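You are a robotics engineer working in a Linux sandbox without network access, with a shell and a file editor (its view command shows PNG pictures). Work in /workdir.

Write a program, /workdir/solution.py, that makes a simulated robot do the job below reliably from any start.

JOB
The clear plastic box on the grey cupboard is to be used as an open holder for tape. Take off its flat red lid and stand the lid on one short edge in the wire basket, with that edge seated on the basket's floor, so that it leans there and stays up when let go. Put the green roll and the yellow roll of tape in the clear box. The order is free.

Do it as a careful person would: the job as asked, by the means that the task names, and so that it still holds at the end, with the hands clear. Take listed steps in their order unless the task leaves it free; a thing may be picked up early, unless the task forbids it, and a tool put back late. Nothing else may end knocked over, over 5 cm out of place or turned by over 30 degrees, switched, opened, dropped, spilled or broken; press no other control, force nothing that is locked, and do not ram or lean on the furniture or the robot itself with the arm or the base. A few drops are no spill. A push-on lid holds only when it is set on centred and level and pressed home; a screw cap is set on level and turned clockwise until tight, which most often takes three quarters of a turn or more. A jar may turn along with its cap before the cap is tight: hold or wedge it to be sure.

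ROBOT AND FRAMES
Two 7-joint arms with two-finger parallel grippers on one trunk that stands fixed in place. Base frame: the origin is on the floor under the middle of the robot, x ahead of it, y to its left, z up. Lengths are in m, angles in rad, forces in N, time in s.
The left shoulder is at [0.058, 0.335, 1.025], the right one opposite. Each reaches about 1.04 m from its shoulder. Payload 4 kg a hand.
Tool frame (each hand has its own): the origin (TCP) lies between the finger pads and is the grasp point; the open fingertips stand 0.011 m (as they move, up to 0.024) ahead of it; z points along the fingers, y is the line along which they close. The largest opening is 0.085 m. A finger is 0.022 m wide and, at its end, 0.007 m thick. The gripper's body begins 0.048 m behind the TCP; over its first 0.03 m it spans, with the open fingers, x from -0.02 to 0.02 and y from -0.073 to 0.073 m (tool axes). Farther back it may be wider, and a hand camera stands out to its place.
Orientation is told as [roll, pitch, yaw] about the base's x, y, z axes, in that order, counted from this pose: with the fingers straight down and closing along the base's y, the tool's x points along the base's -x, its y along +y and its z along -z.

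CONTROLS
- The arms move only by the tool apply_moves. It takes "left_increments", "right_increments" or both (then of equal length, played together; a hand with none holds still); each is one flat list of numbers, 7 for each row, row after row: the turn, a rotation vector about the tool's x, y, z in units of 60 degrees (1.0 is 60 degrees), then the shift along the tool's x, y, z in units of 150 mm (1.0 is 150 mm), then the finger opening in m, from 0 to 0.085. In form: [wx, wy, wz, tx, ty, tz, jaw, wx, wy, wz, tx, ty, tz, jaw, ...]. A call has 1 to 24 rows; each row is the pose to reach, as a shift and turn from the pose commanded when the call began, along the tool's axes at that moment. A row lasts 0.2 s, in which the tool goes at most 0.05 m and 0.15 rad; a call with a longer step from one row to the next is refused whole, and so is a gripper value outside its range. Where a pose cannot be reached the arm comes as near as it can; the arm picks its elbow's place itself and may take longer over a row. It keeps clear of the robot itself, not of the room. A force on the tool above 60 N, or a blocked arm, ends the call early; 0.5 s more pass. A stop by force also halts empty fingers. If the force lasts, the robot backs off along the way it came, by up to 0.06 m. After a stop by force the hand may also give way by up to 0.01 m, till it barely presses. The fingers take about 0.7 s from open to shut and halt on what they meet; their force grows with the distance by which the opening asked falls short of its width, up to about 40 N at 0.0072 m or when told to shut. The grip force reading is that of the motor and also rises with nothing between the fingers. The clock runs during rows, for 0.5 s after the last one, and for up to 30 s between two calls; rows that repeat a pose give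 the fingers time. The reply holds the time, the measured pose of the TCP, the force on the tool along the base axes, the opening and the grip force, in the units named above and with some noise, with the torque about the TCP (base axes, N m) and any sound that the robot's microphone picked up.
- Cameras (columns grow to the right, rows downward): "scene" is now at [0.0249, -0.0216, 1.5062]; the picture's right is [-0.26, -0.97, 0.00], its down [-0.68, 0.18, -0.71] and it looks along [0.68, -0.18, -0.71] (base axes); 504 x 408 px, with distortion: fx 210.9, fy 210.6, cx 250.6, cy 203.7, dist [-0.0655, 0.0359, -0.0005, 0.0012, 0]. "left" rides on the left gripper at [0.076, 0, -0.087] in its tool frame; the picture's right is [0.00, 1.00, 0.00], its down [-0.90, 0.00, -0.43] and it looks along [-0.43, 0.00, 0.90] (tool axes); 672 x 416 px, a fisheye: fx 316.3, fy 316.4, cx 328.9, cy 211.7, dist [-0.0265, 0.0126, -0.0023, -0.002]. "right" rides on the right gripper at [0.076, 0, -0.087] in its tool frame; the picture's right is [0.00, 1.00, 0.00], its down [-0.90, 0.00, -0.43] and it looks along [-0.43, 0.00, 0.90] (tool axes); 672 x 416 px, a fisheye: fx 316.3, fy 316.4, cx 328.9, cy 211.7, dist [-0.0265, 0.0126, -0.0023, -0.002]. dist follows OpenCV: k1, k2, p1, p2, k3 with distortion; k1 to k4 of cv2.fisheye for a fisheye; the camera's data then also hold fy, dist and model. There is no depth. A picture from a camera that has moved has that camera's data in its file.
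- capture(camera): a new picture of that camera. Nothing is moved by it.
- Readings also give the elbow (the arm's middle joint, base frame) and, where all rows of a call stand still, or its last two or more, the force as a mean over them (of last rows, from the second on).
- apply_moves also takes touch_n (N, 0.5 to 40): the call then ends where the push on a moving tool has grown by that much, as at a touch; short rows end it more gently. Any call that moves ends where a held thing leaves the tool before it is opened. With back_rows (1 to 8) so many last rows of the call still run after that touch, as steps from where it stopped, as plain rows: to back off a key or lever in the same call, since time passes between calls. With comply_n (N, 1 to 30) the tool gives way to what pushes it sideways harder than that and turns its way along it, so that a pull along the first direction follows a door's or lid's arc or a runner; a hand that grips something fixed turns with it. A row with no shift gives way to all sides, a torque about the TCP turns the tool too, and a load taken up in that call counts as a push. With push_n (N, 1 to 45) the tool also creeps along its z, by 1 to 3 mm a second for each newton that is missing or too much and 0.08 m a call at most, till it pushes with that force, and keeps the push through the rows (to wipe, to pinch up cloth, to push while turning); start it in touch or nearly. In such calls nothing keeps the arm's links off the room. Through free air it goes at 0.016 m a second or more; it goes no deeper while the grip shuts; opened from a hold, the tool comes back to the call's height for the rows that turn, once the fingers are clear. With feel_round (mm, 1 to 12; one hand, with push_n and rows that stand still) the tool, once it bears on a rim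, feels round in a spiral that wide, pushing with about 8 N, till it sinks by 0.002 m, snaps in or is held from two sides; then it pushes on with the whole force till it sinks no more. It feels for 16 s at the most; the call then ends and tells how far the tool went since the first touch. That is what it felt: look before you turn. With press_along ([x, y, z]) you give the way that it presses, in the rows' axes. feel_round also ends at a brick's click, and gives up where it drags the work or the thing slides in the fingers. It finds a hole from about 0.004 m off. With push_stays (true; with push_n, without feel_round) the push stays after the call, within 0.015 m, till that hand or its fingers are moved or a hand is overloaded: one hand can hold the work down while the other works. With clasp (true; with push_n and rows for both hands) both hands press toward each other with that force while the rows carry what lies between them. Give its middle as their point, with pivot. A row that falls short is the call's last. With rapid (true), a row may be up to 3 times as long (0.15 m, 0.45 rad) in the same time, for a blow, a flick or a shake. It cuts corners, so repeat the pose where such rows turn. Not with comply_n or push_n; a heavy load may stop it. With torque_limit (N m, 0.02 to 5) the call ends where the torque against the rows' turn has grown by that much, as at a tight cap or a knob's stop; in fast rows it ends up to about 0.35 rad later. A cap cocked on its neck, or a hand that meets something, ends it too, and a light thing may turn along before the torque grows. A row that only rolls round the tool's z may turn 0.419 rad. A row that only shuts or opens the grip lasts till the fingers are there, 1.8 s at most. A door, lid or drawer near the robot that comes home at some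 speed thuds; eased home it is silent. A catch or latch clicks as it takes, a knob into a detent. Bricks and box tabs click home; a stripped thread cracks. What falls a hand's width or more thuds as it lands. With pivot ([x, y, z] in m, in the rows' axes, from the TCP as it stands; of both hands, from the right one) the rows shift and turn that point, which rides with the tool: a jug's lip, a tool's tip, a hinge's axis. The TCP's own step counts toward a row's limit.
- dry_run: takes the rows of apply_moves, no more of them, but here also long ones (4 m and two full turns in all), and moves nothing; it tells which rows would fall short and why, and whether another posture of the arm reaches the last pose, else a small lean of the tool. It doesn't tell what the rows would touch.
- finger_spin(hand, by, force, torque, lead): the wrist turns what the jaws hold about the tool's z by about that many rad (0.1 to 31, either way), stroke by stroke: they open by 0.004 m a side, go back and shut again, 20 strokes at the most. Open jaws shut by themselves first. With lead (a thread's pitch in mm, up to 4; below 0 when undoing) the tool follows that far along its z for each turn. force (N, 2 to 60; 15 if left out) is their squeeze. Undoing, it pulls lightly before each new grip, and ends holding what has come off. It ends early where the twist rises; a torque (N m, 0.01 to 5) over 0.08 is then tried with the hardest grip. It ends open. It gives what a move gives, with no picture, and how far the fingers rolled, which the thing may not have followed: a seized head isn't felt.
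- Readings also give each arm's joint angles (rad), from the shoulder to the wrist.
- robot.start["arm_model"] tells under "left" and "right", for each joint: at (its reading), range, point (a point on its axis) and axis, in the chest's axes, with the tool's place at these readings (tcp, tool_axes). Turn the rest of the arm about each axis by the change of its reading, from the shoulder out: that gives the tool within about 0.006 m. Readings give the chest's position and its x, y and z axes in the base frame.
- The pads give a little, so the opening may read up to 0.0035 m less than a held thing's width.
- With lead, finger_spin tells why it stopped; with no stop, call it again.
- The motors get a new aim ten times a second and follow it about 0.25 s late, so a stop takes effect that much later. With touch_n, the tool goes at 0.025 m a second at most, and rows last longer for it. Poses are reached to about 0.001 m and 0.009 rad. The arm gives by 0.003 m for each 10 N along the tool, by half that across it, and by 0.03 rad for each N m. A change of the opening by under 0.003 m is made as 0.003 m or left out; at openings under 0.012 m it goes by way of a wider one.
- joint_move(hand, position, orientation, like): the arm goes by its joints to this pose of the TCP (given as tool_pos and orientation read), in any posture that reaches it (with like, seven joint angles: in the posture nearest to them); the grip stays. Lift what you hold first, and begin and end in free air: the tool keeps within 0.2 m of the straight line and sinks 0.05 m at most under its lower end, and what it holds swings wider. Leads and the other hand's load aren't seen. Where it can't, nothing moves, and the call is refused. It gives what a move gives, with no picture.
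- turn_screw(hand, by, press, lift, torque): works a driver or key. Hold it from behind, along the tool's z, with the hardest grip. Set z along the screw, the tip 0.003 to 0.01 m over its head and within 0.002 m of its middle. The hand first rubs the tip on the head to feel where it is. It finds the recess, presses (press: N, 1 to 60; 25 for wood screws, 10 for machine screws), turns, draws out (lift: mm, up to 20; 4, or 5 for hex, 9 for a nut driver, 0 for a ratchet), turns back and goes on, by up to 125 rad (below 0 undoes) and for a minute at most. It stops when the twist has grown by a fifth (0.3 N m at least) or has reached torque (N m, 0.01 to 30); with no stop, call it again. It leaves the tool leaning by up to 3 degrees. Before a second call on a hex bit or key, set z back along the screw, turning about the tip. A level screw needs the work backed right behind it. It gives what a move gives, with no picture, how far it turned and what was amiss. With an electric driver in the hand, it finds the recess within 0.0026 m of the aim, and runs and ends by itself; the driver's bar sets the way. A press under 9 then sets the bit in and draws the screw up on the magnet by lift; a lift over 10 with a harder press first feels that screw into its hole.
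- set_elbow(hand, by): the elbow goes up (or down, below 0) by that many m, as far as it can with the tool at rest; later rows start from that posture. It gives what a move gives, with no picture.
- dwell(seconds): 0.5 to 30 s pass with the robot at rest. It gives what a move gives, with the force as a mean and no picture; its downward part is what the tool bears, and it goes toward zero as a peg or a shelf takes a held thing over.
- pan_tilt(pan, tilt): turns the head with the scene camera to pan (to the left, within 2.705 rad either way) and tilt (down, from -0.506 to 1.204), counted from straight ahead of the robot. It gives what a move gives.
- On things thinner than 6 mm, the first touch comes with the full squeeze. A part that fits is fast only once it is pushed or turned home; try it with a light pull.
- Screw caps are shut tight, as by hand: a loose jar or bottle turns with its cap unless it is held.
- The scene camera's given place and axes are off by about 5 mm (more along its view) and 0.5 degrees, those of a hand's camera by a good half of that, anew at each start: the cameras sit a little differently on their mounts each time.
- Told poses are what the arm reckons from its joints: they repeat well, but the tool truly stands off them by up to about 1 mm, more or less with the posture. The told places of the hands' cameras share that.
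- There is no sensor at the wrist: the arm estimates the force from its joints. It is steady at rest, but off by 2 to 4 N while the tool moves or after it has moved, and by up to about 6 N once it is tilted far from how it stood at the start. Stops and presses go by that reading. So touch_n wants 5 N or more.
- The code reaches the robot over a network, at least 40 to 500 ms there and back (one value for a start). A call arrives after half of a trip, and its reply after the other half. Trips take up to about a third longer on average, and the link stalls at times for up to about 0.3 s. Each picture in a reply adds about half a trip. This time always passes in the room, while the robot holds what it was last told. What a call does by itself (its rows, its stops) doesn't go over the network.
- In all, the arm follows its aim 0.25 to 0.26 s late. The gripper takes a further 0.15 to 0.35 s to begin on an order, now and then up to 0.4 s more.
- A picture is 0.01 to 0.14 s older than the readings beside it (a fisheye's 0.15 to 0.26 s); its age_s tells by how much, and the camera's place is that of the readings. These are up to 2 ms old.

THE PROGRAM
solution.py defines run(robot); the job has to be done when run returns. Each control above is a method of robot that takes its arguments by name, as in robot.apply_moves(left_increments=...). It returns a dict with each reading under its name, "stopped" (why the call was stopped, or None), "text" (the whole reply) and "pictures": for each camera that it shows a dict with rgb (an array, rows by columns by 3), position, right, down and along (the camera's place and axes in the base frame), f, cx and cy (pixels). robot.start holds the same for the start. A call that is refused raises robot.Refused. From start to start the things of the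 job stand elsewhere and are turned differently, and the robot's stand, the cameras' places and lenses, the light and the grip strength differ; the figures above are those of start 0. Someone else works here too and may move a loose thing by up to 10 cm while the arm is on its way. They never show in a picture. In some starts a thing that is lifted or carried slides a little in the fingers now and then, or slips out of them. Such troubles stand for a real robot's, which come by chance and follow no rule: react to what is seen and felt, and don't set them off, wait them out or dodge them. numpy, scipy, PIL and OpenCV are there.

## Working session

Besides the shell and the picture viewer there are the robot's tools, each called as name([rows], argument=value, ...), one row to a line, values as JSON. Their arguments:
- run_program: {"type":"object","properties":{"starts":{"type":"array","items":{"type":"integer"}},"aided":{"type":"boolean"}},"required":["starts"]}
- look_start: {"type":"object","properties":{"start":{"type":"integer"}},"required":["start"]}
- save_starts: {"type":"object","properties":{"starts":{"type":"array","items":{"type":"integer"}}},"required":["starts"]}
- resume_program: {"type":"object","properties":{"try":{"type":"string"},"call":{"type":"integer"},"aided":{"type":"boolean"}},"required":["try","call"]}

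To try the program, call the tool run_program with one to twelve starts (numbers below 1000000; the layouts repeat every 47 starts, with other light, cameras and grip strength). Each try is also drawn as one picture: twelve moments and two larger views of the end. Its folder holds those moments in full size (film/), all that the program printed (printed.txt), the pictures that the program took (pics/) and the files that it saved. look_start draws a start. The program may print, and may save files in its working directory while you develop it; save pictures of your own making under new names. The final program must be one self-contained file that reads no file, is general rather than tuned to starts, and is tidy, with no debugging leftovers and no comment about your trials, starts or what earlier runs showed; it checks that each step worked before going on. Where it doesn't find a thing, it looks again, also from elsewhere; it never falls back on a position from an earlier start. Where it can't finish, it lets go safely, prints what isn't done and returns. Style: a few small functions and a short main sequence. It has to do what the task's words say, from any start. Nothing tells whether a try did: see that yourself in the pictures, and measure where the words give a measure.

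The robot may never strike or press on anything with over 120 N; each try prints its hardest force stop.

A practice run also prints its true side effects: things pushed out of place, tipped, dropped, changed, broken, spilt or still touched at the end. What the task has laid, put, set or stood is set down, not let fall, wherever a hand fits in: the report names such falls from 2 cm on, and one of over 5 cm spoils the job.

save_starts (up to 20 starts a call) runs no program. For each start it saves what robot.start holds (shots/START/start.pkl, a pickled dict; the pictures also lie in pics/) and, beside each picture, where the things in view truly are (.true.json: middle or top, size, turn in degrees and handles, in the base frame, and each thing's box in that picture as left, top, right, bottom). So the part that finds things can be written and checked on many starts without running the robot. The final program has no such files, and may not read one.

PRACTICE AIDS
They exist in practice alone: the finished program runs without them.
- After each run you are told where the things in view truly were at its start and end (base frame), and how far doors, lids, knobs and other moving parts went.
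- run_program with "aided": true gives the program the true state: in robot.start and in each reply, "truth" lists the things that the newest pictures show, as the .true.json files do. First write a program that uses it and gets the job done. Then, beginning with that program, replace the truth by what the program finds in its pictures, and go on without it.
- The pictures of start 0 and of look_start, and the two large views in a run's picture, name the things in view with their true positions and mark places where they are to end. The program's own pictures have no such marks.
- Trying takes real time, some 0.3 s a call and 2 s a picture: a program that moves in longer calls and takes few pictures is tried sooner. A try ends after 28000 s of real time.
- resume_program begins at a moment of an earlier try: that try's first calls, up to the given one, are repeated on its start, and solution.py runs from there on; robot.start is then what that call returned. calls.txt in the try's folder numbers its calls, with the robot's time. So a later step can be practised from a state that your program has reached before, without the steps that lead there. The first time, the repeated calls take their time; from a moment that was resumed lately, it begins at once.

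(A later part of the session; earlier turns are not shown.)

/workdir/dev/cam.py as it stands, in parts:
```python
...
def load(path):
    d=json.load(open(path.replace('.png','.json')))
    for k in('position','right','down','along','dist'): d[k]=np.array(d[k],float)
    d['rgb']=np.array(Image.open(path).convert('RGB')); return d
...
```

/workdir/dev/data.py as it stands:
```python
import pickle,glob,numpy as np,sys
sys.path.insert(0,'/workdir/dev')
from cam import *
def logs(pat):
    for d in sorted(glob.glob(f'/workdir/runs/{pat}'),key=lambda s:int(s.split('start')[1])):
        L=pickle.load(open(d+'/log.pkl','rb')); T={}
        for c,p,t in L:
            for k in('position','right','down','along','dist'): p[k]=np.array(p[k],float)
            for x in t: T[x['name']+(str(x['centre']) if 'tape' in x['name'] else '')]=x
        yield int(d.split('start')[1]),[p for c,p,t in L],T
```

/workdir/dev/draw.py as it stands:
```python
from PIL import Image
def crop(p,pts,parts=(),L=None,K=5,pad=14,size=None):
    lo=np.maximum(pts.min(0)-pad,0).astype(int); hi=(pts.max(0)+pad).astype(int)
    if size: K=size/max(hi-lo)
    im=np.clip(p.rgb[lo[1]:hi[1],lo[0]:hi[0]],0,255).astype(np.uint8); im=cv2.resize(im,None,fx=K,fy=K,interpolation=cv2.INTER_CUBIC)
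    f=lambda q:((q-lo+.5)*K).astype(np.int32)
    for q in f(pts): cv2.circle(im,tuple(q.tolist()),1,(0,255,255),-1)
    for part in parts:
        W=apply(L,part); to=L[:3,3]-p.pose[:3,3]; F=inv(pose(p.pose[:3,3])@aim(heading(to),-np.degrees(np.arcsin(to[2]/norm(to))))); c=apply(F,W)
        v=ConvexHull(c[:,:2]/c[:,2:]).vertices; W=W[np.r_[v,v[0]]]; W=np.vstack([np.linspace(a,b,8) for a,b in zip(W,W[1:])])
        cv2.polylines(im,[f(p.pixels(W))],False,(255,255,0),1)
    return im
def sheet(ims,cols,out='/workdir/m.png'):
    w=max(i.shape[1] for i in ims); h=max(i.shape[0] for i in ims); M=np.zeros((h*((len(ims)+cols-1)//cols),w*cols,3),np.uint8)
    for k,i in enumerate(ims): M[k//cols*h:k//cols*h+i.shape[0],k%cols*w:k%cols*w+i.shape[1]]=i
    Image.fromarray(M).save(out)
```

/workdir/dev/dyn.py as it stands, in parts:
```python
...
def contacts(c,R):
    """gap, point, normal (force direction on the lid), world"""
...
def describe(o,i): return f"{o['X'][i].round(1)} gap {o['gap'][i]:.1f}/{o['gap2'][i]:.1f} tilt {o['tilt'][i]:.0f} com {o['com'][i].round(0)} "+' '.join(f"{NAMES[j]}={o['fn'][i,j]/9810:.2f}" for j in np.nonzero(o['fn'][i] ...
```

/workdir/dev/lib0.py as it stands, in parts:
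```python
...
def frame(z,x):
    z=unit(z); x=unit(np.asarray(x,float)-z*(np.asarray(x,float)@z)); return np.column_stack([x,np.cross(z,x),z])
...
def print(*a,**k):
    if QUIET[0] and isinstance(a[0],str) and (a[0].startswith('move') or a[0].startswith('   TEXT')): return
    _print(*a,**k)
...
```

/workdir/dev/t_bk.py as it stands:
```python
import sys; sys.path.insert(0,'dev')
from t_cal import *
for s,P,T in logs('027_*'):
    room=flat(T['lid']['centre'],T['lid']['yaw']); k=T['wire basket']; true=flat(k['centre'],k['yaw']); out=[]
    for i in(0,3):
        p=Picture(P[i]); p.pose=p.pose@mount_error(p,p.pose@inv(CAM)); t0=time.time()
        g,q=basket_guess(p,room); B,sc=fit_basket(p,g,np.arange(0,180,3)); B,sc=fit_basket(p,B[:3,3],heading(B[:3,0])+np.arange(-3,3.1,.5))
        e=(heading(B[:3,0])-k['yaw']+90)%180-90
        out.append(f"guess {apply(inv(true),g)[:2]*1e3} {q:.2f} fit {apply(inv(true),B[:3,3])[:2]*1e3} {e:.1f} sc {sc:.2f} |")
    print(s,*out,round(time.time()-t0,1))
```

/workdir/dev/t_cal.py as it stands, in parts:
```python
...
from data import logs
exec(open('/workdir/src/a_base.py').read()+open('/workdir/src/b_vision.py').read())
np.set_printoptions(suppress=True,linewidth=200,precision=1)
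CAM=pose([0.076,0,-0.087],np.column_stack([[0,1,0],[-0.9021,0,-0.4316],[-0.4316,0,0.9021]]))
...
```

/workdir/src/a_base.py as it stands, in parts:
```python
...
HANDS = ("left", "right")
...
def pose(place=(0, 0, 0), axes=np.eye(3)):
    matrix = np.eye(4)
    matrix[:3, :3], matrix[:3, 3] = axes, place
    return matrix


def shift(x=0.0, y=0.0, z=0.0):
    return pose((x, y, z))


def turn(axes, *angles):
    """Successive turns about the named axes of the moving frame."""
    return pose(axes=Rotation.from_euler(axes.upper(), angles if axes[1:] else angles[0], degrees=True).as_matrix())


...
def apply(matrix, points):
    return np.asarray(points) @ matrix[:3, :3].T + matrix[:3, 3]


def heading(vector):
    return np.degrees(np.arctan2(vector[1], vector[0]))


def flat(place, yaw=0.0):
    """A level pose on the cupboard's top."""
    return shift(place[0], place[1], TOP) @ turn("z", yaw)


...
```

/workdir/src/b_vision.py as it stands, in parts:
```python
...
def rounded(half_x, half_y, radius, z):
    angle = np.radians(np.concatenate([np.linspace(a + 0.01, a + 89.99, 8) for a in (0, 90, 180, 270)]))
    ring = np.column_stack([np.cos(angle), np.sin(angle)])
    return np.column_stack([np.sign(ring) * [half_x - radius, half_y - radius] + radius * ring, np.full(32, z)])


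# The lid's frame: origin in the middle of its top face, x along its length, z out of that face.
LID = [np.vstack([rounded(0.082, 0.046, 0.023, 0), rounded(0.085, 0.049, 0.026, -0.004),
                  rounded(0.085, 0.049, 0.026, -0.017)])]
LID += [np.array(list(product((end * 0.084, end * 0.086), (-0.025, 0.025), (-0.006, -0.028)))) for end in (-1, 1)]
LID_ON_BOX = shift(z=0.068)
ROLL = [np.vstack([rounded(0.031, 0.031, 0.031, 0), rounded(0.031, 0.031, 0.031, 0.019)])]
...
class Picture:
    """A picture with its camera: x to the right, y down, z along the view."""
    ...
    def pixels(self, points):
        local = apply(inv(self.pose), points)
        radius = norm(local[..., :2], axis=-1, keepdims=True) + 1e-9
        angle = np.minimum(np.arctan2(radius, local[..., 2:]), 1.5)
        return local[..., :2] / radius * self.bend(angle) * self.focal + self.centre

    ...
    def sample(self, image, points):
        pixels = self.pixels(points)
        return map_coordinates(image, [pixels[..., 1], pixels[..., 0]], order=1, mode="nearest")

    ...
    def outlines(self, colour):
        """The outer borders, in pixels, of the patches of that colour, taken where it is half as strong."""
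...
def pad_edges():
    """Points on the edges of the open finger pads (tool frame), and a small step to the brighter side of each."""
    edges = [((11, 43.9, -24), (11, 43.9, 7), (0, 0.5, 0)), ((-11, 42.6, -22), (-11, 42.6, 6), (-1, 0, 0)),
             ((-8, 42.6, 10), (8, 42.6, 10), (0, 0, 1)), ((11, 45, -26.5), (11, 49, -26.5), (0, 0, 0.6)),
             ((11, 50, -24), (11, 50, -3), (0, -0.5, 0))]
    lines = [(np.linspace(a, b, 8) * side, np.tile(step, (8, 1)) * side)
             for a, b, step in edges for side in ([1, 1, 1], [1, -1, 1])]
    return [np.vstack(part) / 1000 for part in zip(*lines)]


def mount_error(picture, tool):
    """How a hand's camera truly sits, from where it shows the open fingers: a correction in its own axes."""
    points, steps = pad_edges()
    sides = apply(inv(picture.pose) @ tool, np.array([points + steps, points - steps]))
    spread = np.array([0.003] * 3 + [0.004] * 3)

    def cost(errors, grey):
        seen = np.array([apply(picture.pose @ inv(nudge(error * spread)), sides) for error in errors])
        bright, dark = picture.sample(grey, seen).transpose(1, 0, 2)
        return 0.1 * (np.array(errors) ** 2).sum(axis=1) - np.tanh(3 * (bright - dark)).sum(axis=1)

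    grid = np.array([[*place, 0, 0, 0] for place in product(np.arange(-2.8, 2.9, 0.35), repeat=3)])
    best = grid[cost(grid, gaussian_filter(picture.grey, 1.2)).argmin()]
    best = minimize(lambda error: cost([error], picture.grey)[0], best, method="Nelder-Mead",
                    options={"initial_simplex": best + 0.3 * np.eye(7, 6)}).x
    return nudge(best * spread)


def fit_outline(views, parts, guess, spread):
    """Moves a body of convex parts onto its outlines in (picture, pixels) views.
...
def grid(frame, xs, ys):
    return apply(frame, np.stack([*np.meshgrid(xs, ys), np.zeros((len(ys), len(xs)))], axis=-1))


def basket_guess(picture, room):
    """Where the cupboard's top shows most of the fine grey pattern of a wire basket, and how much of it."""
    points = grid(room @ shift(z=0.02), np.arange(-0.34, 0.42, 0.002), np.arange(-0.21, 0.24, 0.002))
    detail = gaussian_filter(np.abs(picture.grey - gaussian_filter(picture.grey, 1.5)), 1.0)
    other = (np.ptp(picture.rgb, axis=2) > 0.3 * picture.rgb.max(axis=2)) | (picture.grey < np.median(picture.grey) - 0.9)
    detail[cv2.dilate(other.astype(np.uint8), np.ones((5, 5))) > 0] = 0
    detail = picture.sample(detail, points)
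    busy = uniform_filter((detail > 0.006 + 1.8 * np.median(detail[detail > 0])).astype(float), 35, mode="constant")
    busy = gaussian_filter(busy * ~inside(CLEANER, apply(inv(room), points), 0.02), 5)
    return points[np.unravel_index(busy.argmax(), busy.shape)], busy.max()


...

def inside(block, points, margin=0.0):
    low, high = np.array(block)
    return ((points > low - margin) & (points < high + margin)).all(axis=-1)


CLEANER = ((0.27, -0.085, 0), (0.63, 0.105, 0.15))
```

```bash
cd /workdir; python3 - <<'E'
s=open('src/b_vision.py').read()
a=s.index('    edges = [((11'); b=s.index('    lines = [(np.lin')
s=s[:a]+'''    edges = [((11, 44, -23), (11, 44, 8), (0, 0.5, 0)), ((-10.6, 42.6, -22), (-10.6, 42.6, 7), (-1, 0, 0)),
             ((-8, 42.6, 11.3), (8, 42.6, 11.3), (0, 0, 1)), ((11, 45, -25.8), (11, 49, -25.8), (0, 0, 0.6)),
             ((11, 49.4, -23), (11, 49.4, -3), (0, -0.5, 0))]
'''+s[b:]
s=s.replace("spread = np.array([0.003] * 3 + [0.004] * 3)","spread = np.array([0.002, 0.002, 0.004, 0.005, 0.005, 0.005])").replace("np.arange(-2.8, 2.9, 0.35)","np.arange(-3.6, 3.7, 0.45)")
a=s.index('LID = [np'); b=s.index('LID_ON_BOX =')
s=s[:a]+'''LID = [np.vstack([rounded(0.079, 0.043, 0.024, 0), rounded(0.0853, 0.0493, 0.03, -0.004),
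                  rounded(0.085, 0.049, 0.03, -0.018)])]
LID += [np.array(list(product((end * 0.084, end * 0.086), (-0.024, 0.024), (-0.006, -0.0275)))) for end in (-1, 1)]
'''+s[b:]
a=s.index('def basket_guess'); b=s.index('def inside(')
s=s[:a]+'''def fine_pattern(picture):
    """1 where the picture shows fine grey detail, such as wires."""
    detail = gaussian_filter(np.abs(picture.grey - gaussian_filter(picture.grey, 1.5)), 1.0)
    coloured = np.ptp(picture.rgb, axis=2) > 0.35 * picture.rgb.max(axis=2) + 5
    black = uniform_filter(picture.grey, 3) < np.median(picture.grey) - 0.9
    grey = cv2.dilate((coloured | black).astype(np.uint8), np.ones((5, 5))) == 0
    return (grey & (detail > 0.004 + 1.8 * np.median(detail[grey]))).astype(float)


def basket_guess(picture, room):
    """The place on the cupboard that looks most like wire mesh."""
    points = grid(room @ shift(z=0.02), np.arange(-0.34, 0.42, 0.002), np.arange(-0.21, 0.24, 0.002))
    mesh = picture.sample(fine_pattern(picture), points) * ~inside(CLEANER, apply(inv(room), points), 0.02)
    mesh = gaussian_filter(uniform_filter(mesh, 35, mode="constant"), 5)
    return points[np.unravel_index(mesh.argmax(), mesh.shape)]


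def fit_basket(picture, place):
    """Finds the basket within 3 cm of a place by its rim, handle and mesh. Returns its pose and the match."""
    steps, pattern = np.arange(-100, 101) / 1000, fine_pattern(picture)

    def at(image, dx=0, dy=0):
        return image[70 + dy:131 + dy, 70 + dx:131 + dx]

    def wires(image, axis, length):
        ridge = image - (np.roll(image, 3, axis) + np.roll(image, -3, axis)) / 2
        return uniform_filter1d(np.clip(ridge, -0.15, 0.15), length, 1 - axis)

    def match(yaw):
        floor, rim, bar = (grid(flat(place, yaw) @ shift(z=z), steps, steps) for z in (0.006, 0.031, 0.0585))
        grey, mesh = picture.sample(picture.grey, rim), picture.sample(pattern, rim) * picture.sample(pattern, floor)
        sides, ends, handle = wires(grey, 0, 115), wires(grey, 1, 67), wires(picture.sample(picture.grey, bar), 1, 57)
        score = 1.5 * (at(sides, dy=35) + at(sides, dy=-35)) + at(ends, 59) + at(ends, -59) + at(handle)
        score += at(3 * uniform_filter(np.abs(ends), (5, 117)) + 1.5 * uniform_filter(mesh, (73, 121)))
        row, column = np.unravel_index(score.argmax(), score.shape)
        return score.max(), yaw, steps[70 + column], steps[70 + row]

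    rough = max(map(match, np.arange(0, 180, 3)))[1]
    score, yaw, x, y = max(map(match, rough + np.arange(-3, 3.1, 0.5)))
    return flat(place, yaw) @ shift(x, y), score


'''+s[b:]
open('src/b_vision.py','w').write(s)
s=open('dev/t_bk.py').read()
s=s.replace("g,q=basket_guess(p,room); B,sc=fit_basket(p,g,np.arange(0,180,3)); B,sc=fit_basket(p,B[:3,3],heading(B[:3,0])+np.arange(-3,3.1,.5))","g=basket_guess(p,room); B,sc=fit_basket(p,g); q=fit_basket(p,apply(room,[-0.1,0.13,0]))[1]")
open('dev/t_bk.py','w').write(s)
E
python3 dev/t_cal.py | tail -3; python3 dev/t_bk.py
```

```text
0.3441925048828125 [ 0.3 -0.4  0.6  0.1  0.1  0. ] [1.  1.7 3.7 0.2 0.1 0.2]
[ 0.8 -1.4  0.1  0.7 -2.6  0.1 -0.4] [1.2 2.  0.4 0.8 1.1 0.2 0.7]
[ 3.   0.1 -0.2  2.2 -0.9 -0.3 -3.1] [2.8 3.  0.4 1.7 1.4 0.2 1.5]
0 guess [-6.4 -5.5] 0.36 fit [-1.4 -2.5] 0.0 sc 2.01 | guess [-4.4 -5.1] 0.43 fit [-0.4 -1.1] 0.0 sc 2.31 | 2.8
1 guess [-22.4  -4.5] 0.37 fit [-6.3 -0.6] -0.5 sc 2.01 | guess [-18.2  -2.7] 0.38 fit [-1.3 -0.6] 0.5 sc 2.38 | 2.9
3 guess [-1.3  8.2] 0.37 fit [-1.3  3.2] 0.5 sc 2.22 | guess [-13.3   7.5] 0.41 fit [-0.3 -1.5] 0.0 sc 2.21 | 2.9
6 guess [-11.6  14.2] 0.31 fit [0.4 3.2] 0.0 sc 1.94 | guess [-13.2   6.1] 0.41 fit [-0.2 -1. ] -0.5 sc 2.20 | 3.0
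9 guess [-5.5  4.3] 0.41 fit [-1.5  1.3] 0.0 sc 2.20 | guess [-7.5  6.3] 0.45 fit [-0.5 -0.7] 0.0 sc 2.27 | 2.9
13 guess [-6.7 -2.5] 0.32 fit [-0.7 -0.6] -0.5 sc 2.09 | guess [-6.7 -2.5] 0.71 fit [-0.7 -1.5] 0.5 sc 2.17 | 2.9
15 guess [-10.6  -0.7] 0.31 fit [0.4 1.4] 0.5 sc 2.15 | guess [-9.  3.] 0.23 fit [-1. -1.] 0.0 sc 2.21 | 3.0
17 guess [10.1 -2.2] 0.32 fit [-1.   3.7] 0.5 sc 1.99 | guess [-8.6  1.2] 0.31 fit [ 1.4 -0.8] 0.0 sc 2.18 | 3.0
20 guess [1.5 1.3] 0.53 fit [1.5 0.3] -0.5 sc 2.63 | guess [-4.4  2.1] 0.28 fit [0.6 0.1] 0.0 sc 1.88 | 2.9
22 guess [-6.3  2.1] 0.35 fit [-1.3 -1.9] 0.0 sc 2.24 | guess [-10.3   4.1] 0.38 fit [-1.3 -2.9] 0.0 sc 2.24 | 2.9
27 guess [ 9.  -3.6] 0.33 fit [ 0.  -0.5] -0.5 sc 2.53 | guess [-1.8 -3.6] 0.31 fit [0.3 0.4] -1.0 sc 2.17 | 3.0
29 guess [-16.   -5.7] 0.41 fit [-3.  -1.7] -0.0 sc 1.78 | guess [-19.7  -7.3] 0.43 fit [-2.7  0.7] -0.0 sc 2.25 | 2.9
```

```bash
cd /workdir; for v in "0.001, 0.001, 0.005" "0.002, 0.002, 0.005"; do sed -i -E "s/spread = np.array\(\[0.002, 0.002, 0.004, .*\]\)/spread = np.array([0.002, 0.002, 0.004, $v])/" src/b_vision.py; python3 dev/t_cal.py | tail -3; done
python3 - <<'E'
import sys; sys.path.insert(0,'dev')
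from t_cal import *
np.set_printoptions(precision=1)
E={}
for s,P,T in logs('027_*'):
    for i in(0,1):
        p=Picture(P[i]); p.pose=p.pose@mount_error(p,p.pose@inv(CAM))
        for k,t in T.items():
            if 'tape' not in k: continue
            true=flat(t['centre']); px=p.pixels(np.array(t['centre']))
            for c in('green','yellow'):
                for o in p.outlines(c):
                    if norm(o.mean(0)-px)<6:
                        L,q=fit_outline([(p,o)],ROLL,true,np.array([.02,.02,1e-5,1e-5,1e-5,1e-5]))
                        if q>0.8:
                            v=true[:3,3]-p.pose[:3,3]; e=apply(inv(flat(t['centre'],heading(v))),L[:3,3])*1e3; E.setdefault(i,[]).append([*e[:2],norm(v)*100,q*100])
                        else: print(s,i,c,round(q,2))
for i in E: print(i,len(E[i]),np.mean(E[i],0),np.std(E[i],0))
E
```

```text
0.35266685485839844 [ 0.5 -0.5  0.6  0.   0.   0.1] [1.2 1.7 3.7 0.  0.  0.2]
[ 0.8 -1.4  0.1  0.7 -2.   0.  -0.9] [1.2 2.  0.4 0.9 1.3 0.2 0.8]
[ 3.   0.1 -0.2  2.3 -0.5 -0.3 -3.1] [2.8 3.  0.4 0.9 1.5 0.2 0.9]
0.29264259338378906 [ 0.5 -0.5  0.6  0.   0.   0.1] [1.1 1.7 3.7 0.  0.  0.2]
[ 0.8 -1.4  0.1  0.7 -2.1  0.1 -0.8] [1.2 2.  0.4 0.8 1.2 0.2 0.8]
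[ 3.   0.1 -0.2  2.3 -0.6 -0.3 -3.1] [2.8 3.  0.4 1.  1.4 0.2 0.9]
6 0 green 0.75
6 1 yellow 0.68
9 1 green 0.48
15 1 green 0.74
20 0 green 0.43
22 1 yellow 0.62
27 0 green 0.67
27 1 green 0.59
0 9 [ 1.4  0.6 39.9 95.7] [1.4 1.8 5.  4.8]
1 16 [ 0.9 -0.3 43.5 88.4] [1.5 1.4 5.1 4.5]
```

```bash
cd /workdir; ls src; sed -i 's/((11, 44, -23), (11, 44, 8)/((11.5, 44, -23), (11.5, 44, 8)/; s/((-10.6, 42.6, -22), (-10.6, 42.6, 7)/((-10.1, 42.6, -22), (-10.1, 42.6, 7)/; s/((11, 45, -25.8), (11, 49, -25.8)/((11.5, 45, -25.8), (11.5, 49, -25.8)/; s/((11, 49.4, -23), (11, 49.4, -3)/((11.5, 49.4, -23), (11.5, 49.4, -3)/' src/b_vision.py; python3 dev/t_cal.py | tail -3; grep -n "spread = np" src/b_vision.py
```

```text
a_base.py
b_vision.py
0.4812781810760498 [ 0.5 -0.9  0.4  0.   0.   0.1] [1.1 1.7 3.7 0.  0.  0.2]
[ 0.8 -1.4  0.1  0.8 -2.6  0.1 -0.4] [1.2 2.  0.4 0.8 1.2 0.2 0.8]
[ 3.   0.1 -0.2  3.  -1.  -0.3 -2.7] [2.8 3.  0.4 1.  1.4 0.2 1. ]
88:    spread = np.array([0.002, 0.002, 0.004, 0.002, 0.002, 0.005])
```

```bash
cd /workdir; python3 - <<'E'
from PIL import Image
a=Image.open('runs/027_start0/pics/007_scene.png').crop((130,90,400,300)).resize((810,630),Image.LANCZOS)
b=Image.open('runs/026_start13/film/'+sorted(__import__('os').listdir('runs/026_start13/film'))[3]).convert('RGB')
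print(b.size); b=b.resize((int(b.width*630/b.height),630),Image.LANCZOS)
M=Image.new('RGB',(810+b.width,630)); M.paste(a,(0,0)); M.paste(b,(810,0)); M.save('m.png')
E
```

```text
(640, 400)
```

View /workdir/m.png

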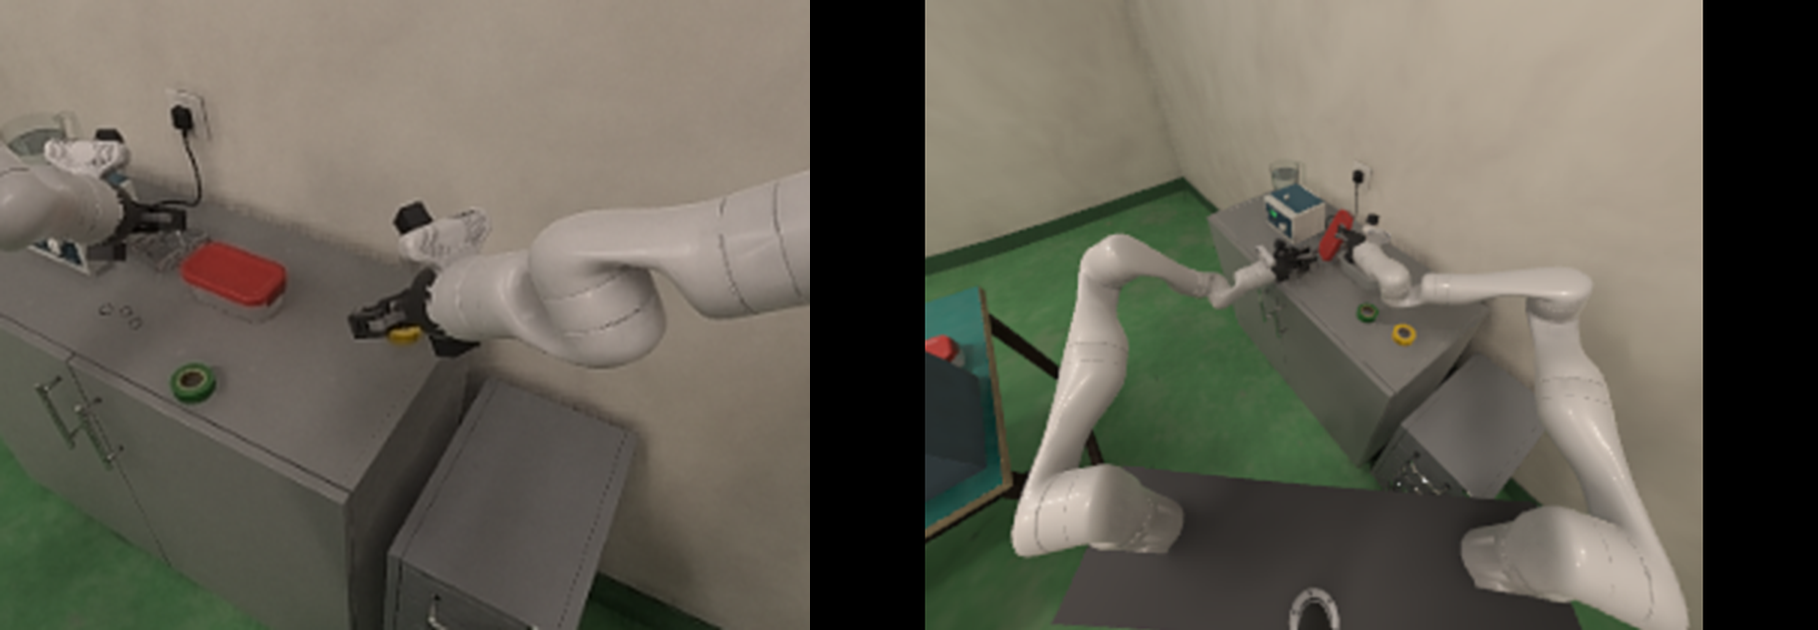

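```bash
cd /workdir; sed -i 's/((11.5, 44, -23), (11.5, 44, 8)/((10.2, 44, -23), (10.2, 44, 8)/; s/((-10.1, 42.6, -22), (-10.1, 42.6, 7)/((-11.4, 42.6, -22), (-11.4, 42.6, 7)/; s/((11.5, 45, -25.8), (11.5, 49, -25.8)/((10.2, 45, -25.8), (10.2, 49, -25.8)/; s/((11.5, 49.4, -23), (11.5, 49.4, -3)/((10.2, 49.4, -23), (10.2, 49.4, -3)/' src/b_vision.py; python3 dev/t_cal.py | tail -3
cat > src/c_arm.py <<'E'
# ---------------------------------------------------------------- arm model

SHOULDER = {"left": np.array([0.06, 0.33, 1.025]), "right": np.array([0.06, -0.33, 1.025])}
SENSE = {"left": np.array([-1, 1, 1, 1, 1, 1, 1]), "right": np.array([1, 1, -1, 1, -1, 1, -1])}
LIMITS = np.array([3.054, 2.199, 3.054, 2.53, 3.054, 2.042, 3.054])
LINKS = (0.4208, 0.3143, 0.3095)
CAMERA = shift(0.076, 0, -0.087) @ turn("yz", -25.57, 90)


def joint_pair(swing, bend):
    cs, ss, cb, sb = np.cos(swing), np.sin(swing), np.cos(bend), np.sin(bend)
    return np.array([[cs * cb, -ss, cs * sb], [ss * cb, cs, ss * sb], [-sb, 0, cb]])


def forward(hand, joints):
    """The shoulder, elbow, wrist and TCP at these joint angles, and the tool's pose."""
    q, axes, places = joints * SENSE[hand], np.eye(3), [SHOULDER[hand]]
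    for i, length in enumerate(LINKS):
        axes = axes @ joint_pair(q[2 * i], q[2 * i + 1])
        places.append(places[-1] + length * axes[:, 2])
    return places, pose(places[-1], axes @ joint_pair(q[6] + np.pi, 0))


def inverse(hand, tool, swivel, flip):
    """Joint angles for a pose, with the elbow swung outward by swivel (rad) and the wrist bent either way."""
    reach = tool[:3, 3] - LINKS[2] * tool[:3, 2] - SHOULDER[hand]
    span = norm(reach)
    along = (LINKS[0] ** 2 - LINKS[1] ** 2 + span ** 2) / (2 * span)
    toward = joint_pair(np.arctan2(reach[1], reach[0]), np.arccos(reach[2] / span))
    aside = np.sqrt(max(LINKS[0] ** 2 - along ** 2, 1e-6))
    elbow = toward @ [-aside * np.cos(swivel), -SENSE[hand][0] * aside * np.sin(swivel), along]
    axes, q = np.eye(3), []
    for link, sign in ((elbow, 1), (reach - elbow, 1), (tool[:3, 2], -1 if flip else 1)):
        x, y, z = axes.T @ link
        q += [np.arctan2(sign * y, sign * x), sign * np.arctan2(np.hypot(x, y), z)]
        axes = axes @ joint_pair(*q[-2:])
    x, y, _ = -axes.T @ tool[:3, 0]
    return np.array([*q, np.arctan2(y, x)]) * SENSE[hand]


def spare_reach(hand, tools):
    return min(0.731 - norm(tool[:3, 3] - LINKS[2] * tool[:3, 2] - SHOULDER[hand]) for tool in tools)


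def tip(jaw):
    """How far the fingertips stand ahead of the TCP at that opening."""
    return np.sqrt(0.0575 ** 2 - (jaw / 2 - 0.0056) ** 2) - 0.033


def gripper_balls(jaw):
    """The hand as balls (x, y, z, radius) in the tool's frame."""
    half, end = jaw / 2, tip(jaw)
    finger = [(0.0075, half + 0.0035, end - 0.0035, 0.0035), (0.005, half + 0.0065, end - 0.02, 0.0065),
              (0.003, half + 0.011, end - 0.036, 0.011), (0.006, half + 0.018, end - 0.05, 0.014),
              (0.004, half / 2 + 0.036, end - 0.07, 0.014), (0.002, 0.051 + jaw / 10, -0.066 - jaw / 5, 0.012)]
    body = [(0, 0, z, 0.04) for z in (-0.1, -0.13)] + [(0, 0, z, 0.047) for z in (-0.18, -0.22, -0.26)]
    body += [(0.08, 0, -0.102, 0.024), (0.058, 0.025, -0.17, 0.027), (0.058, -0.025, -0.17, 0.027),
             (-0.058, 0, -0.115, 0.027)]
    return np.vstack([np.array(finger) * [x, y, 1, 1] for x in (-1, 1) for y in (-1, 1)] + [body])


E
python3 - <<'E'
import sys; sys.path.insert(0,'dev')
from t_cal import *
exec(open('src/c_arm.py').read()); exec(open('dev/draw.py').read())
import cam,pickle
np.set_printoptions(precision=4)
print(np.abs(CAMERA-CAM).max(),tip(0.085),tip(0),tip(.03))
for s in(0,13):
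  d=pickle.load(open(f'shots/{s}/start.pkl','rb'))
  for h in HANDS:
    q=np.array(d[h+'_joint angles']); pl,T=forward(h,q); print(T[:3,3]-d[h+'_tool_pos'],pl[1]-d[h+'_elbow'],T[:3,0], max(np.abs(forward(h,inverse(h,T,sw,f))[1]-T).max() for sw in(0,.5) for f in(0,1)), forward(h,inverse(h,T,.5,0))[0][1])
ims=[]
for a,b,jaw in[('024_start13/pics/060_right','024_start13/pics/061_left',0.017),('019_start13/pics/039_left','019_start13/pics/038_right',0.017),('019_start13/pics/057_left','019_start13/pics/058_right',0.04),('019_start13/pics/058_right','019_start13/pics/057_left',0.017)]:
    T=Picture(cam.load(f'runs/{a}.png')).pose@inv(CAMERA); p=Picture(cam.load(f'runs/{b}.png')); im=cv2.resize(np.clip(p.rgb*1.6,0,255).astype(np.uint8),None,fx=1.3,fy=1.3)
    for x in gripper_balls(jaw):
        w=apply(T,x[:3]); cv2.circle(im,tuple((p.pixels(w)*1.3).astype(int).tolist()),int(1.3*316*x[3]/norm(w-p.pose[:3,3])),(255,255,0),1)
    ims.append(im)
sheet(ims,2)
E
```

```text
0.35378360748291016 [0.5 0.2 0.9 0.  0.  0.1] [1.1 1.7 3.7 0.  0.  0.2]
[ 0.8 -1.4  0.1  0.5 -1.3 -0.  -1.5] [1.2 2.  0.4 0.8 1.2 0.2 0.8]
[ 3.   0.1 -0.2  1.4 -0.1 -0.4 -3.6] [2.8 3.  0.4 1.1 1.4 0.2 1. ]
4.135765744861519e-05 0.011098072520236077 0.024226654628765436 0.023726448857653695
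[ 0.0115 -0.0022 -0.0039] [ 0.0085 -0.0064 -0.0021] [-1.     -0.0002 -0.0013] 4.4013187192049052e-16 [0.2129 0.3871 1.4129]
[ 0.0126  0.002  -0.0047] [ 0.009   0.0065 -0.0026] [-1.     -0.0043  0.0029] 2.3158558404290375e-16 [ 0.2058 -0.3921  1.4148]
[ 0.0071 -0.001  -0.0023] [ 0.003  -0.0072 -0.0007] [-1.     -0.0013  0.0015] 2.246466901389965e-16 [0.2303 0.3614 1.4085]
[-0.0032 -0.016  -0.0062] [-0.0059 -0.011  -0.0028] [-1.      0.0022  0.0003] 3.7816971776294395e-16 [ 0.1591 -0.4461  1.4172]
```

View /workdir/m.png

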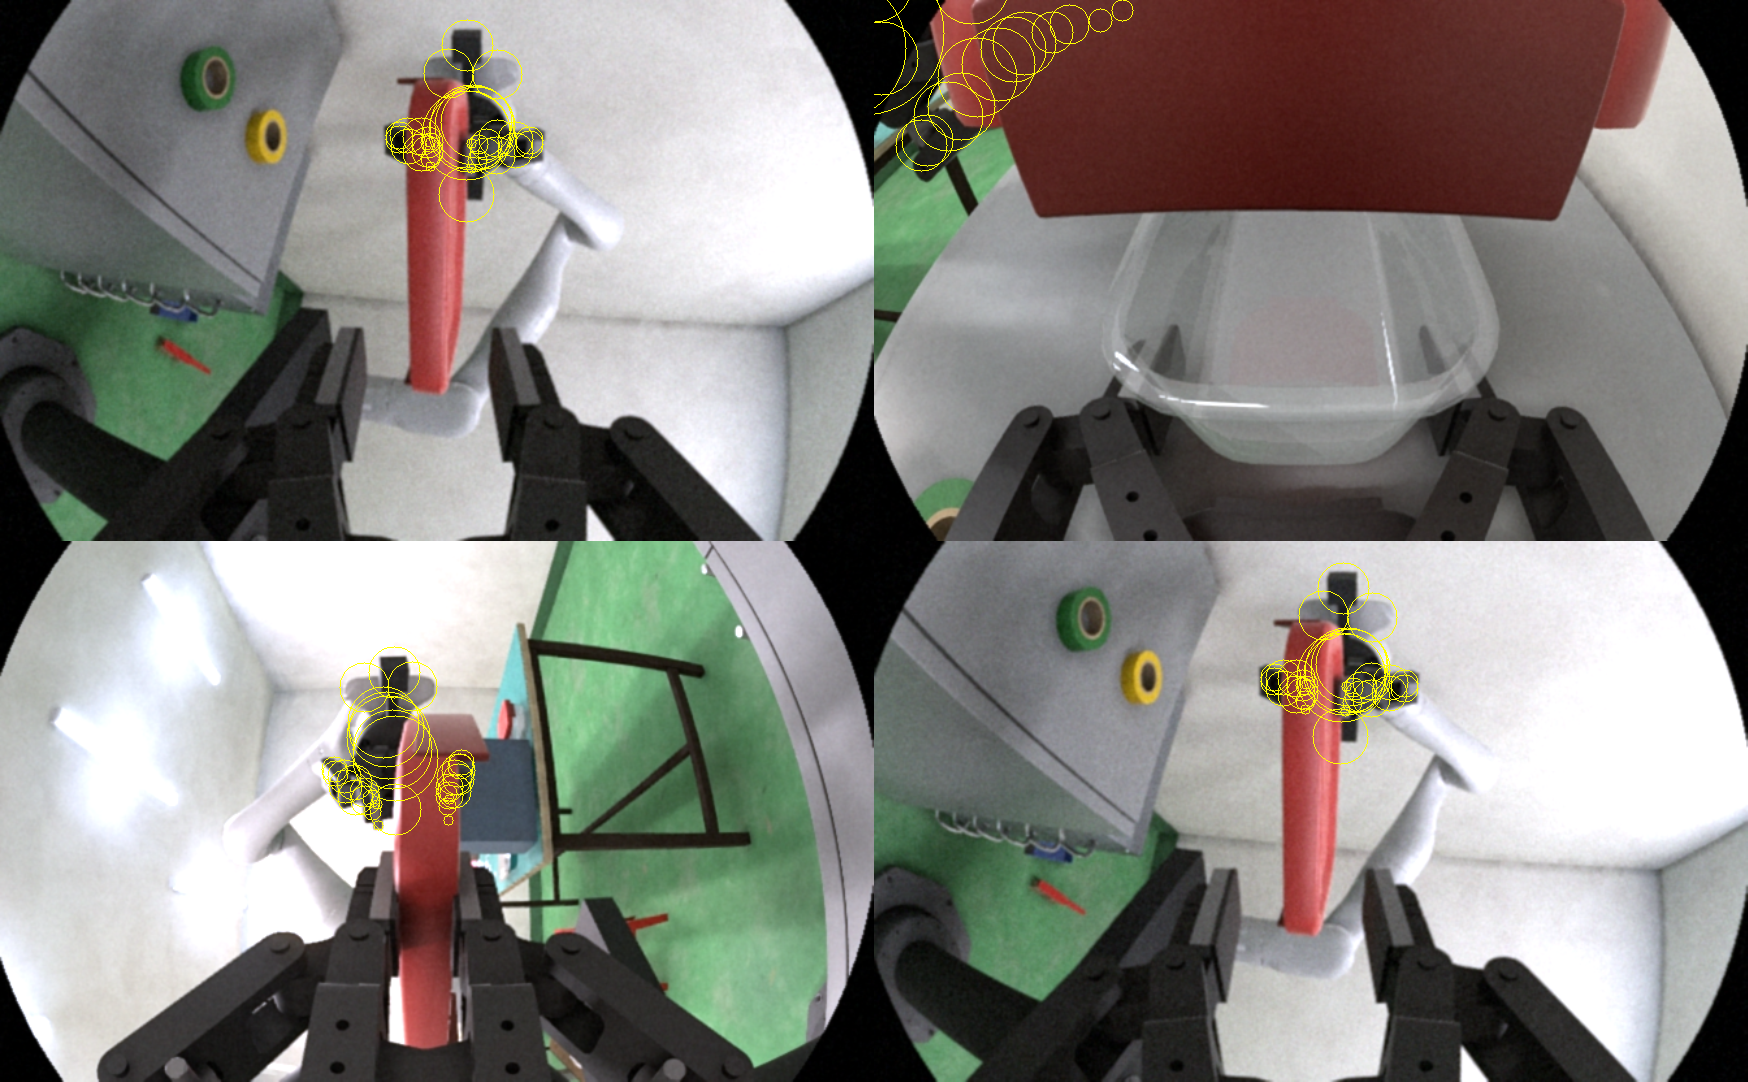

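```bash
cd /workdir; python3 - <<'E'
import sys,pickle; sys.path.insert(0,'dev')
from dyn import *
np.set_printoptions(suppress=True,linewidth=200)
o=pickle.load(open('/tmp/grid2.pkl','rb')); X=o['X']
for i,x in enumerate(X):
    if x[4] in(6,9,12,15,18,21) and x[5] in(-9,-12,-15): print(x.round(1),'->',describe(o[0.6],i)[:150])
# how wide is the funnel on the way down, at fixed angles?
from scipy.optimize import minimize
for lean,tilt in((13,-13),):
    x=np.array([39,-15,-120.])
    for z in(26,28,31,35,40,45,50,55,60,70):
        f=lambda p:-contacts(*pose(np.array([p[0],p[1],z,p[2],lean,tilt])))[0].min()+0.002*((p-x)**2).sum()
        r=min((minimize(f,x+d,method='Nelder-Mead',options={'initial_simplex':x+d+2*np.eye(4,3)}) for d in np.random.default_rng(0).normal(0,2,(4,3))),key=lambda r:r.fun); x=r.x
        print(z,x.round(1),round(contacts(*pose(np.array([x[0],x[1],z,x[2],lean,tilt])))[0].min(),1))
E
```

```text
[  35.1  -15.9   22.4 -120.9    6.   -15. ] -> [  35.3  -15.9   22.4 -120.9    7.   -14.7] gap 5.2/17.8 tilt 16 com [ 32.  11. 103.] y+=0.75 y-=0.51 post-:ch+=0.14
[  36.8  -13.7   21.4 -118.1    6.   -12. ] -> [  42.1  -14.3   25.5 -116.4   26.3   -7.6] gap 2.7/8.6 tilt 27 com [ 8. 15. 98.] y+=0.78 post-:ch+=0.97 ywall:v4=1.54
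[  37.5  -12.2   19.7 -121.     6.    -9. ] -> [  37.6  -12.3   19.8 -120.9    6.7   -8.8] gap 5.2/12.8 tilt 11 com [ 30.   7. 102.] y+=0.67 y-=0.51 post-:ch+=0.18
[  36.4  -16.1   23.4 -120.7    9.   -15. ] -> [  36.7  -15.7   22.4 -120.7    9.3  -13.5] gap 4.6/16.2 tilt 16 com [ 30.  12. 103.] y+=0.76 y-=0.61 post-:ch+=0.26
[  37.5  -14.7   21.8 -120.3    9.   -12. ] -> [  38.4  -14.8   22.2 -120.    12.   -11.3] gap 4.1/13.7 tilt 16 com [ 26.  11. 102.] y+=0.74 y-=0.58 post-:ch+=0.35
[  38.8  -12.9   20.6 -120.5    9.    -9. ] -> [  48.7  -12.7   30.9 -113.8   43.1   -3.5] gap 3.3/5.5 tilt 43 com [-7. 17. 88.] y+=0.90 post-:plate=0.44 bar:plate=0.44 xwall:v2=0.89 ywall:v4=0.69
[  37.9  -16.    24.7 -120.1   12.   -15. ] -> [  40.2  -15.4   23.7 -119.1   17.4  -10.9] gap 3.3/12.3 tilt 20 com [ 21.  14. 101.] y+=0.87 y-=0.01 post-:ch+=0.47 ywall:v4=0.92
[  38.4  -15.1   22.6 -120.2   12.   -12. ] -> [  40.5  -15.4   23.7 -119.1   18.   -10.7] gap 3.2/12.0 tilt 21 com [ 20.  14. 101.] y+=0.79 y-=0.16 post-:ch+=0.54 ywall:v4=0.81
[  39.5  -13.4   21.4 -120.2   12.    -9. ] -> [  49.   -12.5   32.5 -112.4   45.5   -4.6] gap 3.8/6.6 tilt 46 com [-8. 19. 87.] y+=1.06 end=0.75 post-:plate=0.47 bar:plate=0.47 ywall:v4=1.15
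[  39.3  -15.9   25.8 -119.3   15.   -15. ] -> [  41.4  -15.2   24.  -118.8   20.1   -9.8] gap 2.9/10.9 tilt 22 com [ 18.  14. 100.] y+=0.76 post-:ch+=0.58 ywall:v4=0.88
[  39.6  -15.8   23.4 -120.1   15.   -12. ] -> [  39.9  -15.8   23.4 -120.    15.7  -11.8] gap 3.5/13.3 tilt 20 com [ 24.  14. 102.] y+=0.72 y-=0.24 post-:ch+=0.44 ywall:v4=0.55
[  39.9  -13.8   22.4 -118.9   15.    -9. ] -> [  46.   -13.5   29.1 -115.7   38.4   -4.3] gap 2.8/5.7 tilt 39 com [-3. 17. 91.] y+=0.60 post-:plate=0.49 bar:plate=0.49 ywall:v4=1.05
[  40.9  -15.9   27.  -119.1   18.   -15. ] -> [  41.5  -15.8   26.5 -119.    19.5  -13.8] gap 4.1/15.4 tilt 24 com [ 22.  18. 102.] y+=0.73 end=0.06 post-:ch+=0.60 ywall:v4=0.93
[  40.9  -15.5   24.9 -119.1   18.   -12. ] -> [  42.4  -15.1   24.5 -118.6   22.6   -9. ] gap 2.7/9.9 tilt 24 com [ 15.  15. 100.] y+=0.86 post-:ch+=0.67 ywall:v4=1.15
[  41.7  -14.5   23.1 -119.5   18.    -9. ] -> [  45.2  -14.6   26.4 -117.9   30.9   -6.2] gap 2.3/7.0 tilt 31 com [ 6. 17. 96.] y+=0.79 post-:ch+=1.09 ywall:v4=1.64
[  41.9  -15.9   28.1 -118.1   21.   -15. ] -> [  42.4  -15.6   28.  -117.7   22.3  -14.1] gap 4.3/15.5 tilt 26 com [ 19.  20. 102.] y+=0.88 post-:ch+=0.69 ywall:v4=1.18
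[  42.6  -15.2   26.2 -117.9   21.   -12. ] -> [  45.1  -14.5   26.5 -117.8   31.    -6.2] gap 2.3/7.0 tilt 32 com [ 6. 17. 96.] y+=0.79 post-:ch+=1.10 ywall:v4=1.64
[  42.2  -15.    24.  -118.9   21.    -9. ] -> [  43.2  -15.    24.7 -118.6   24.4   -8.2] gap 2.5/9.0 tilt 26 com [13. 15. 99.] y+=0.82 post-:ch+=0.76 ywall:v4=1.22
26 [  39.8  -14.2 -118.8] 1.2
28 [  40.7  -12.8 -117.3] 2.1
31 [  41.4  -11.3 -115.4] 3.8
35 [  41.5  -10.7 -111.3] 7.0
40 [  41.2   -8.9 -105.2] 10.6
45 [ 39.6  -7.8 -99.7] 12.8
50 [ 39.8  -8.3 -93.7] 16.9
55 [ 40.5  -8.9 -90.4] 20.0
60 [ 43.6 -11.9 -90. ] 24.2
70 [ 49.8 -18.1 -90. ] 32.5
```

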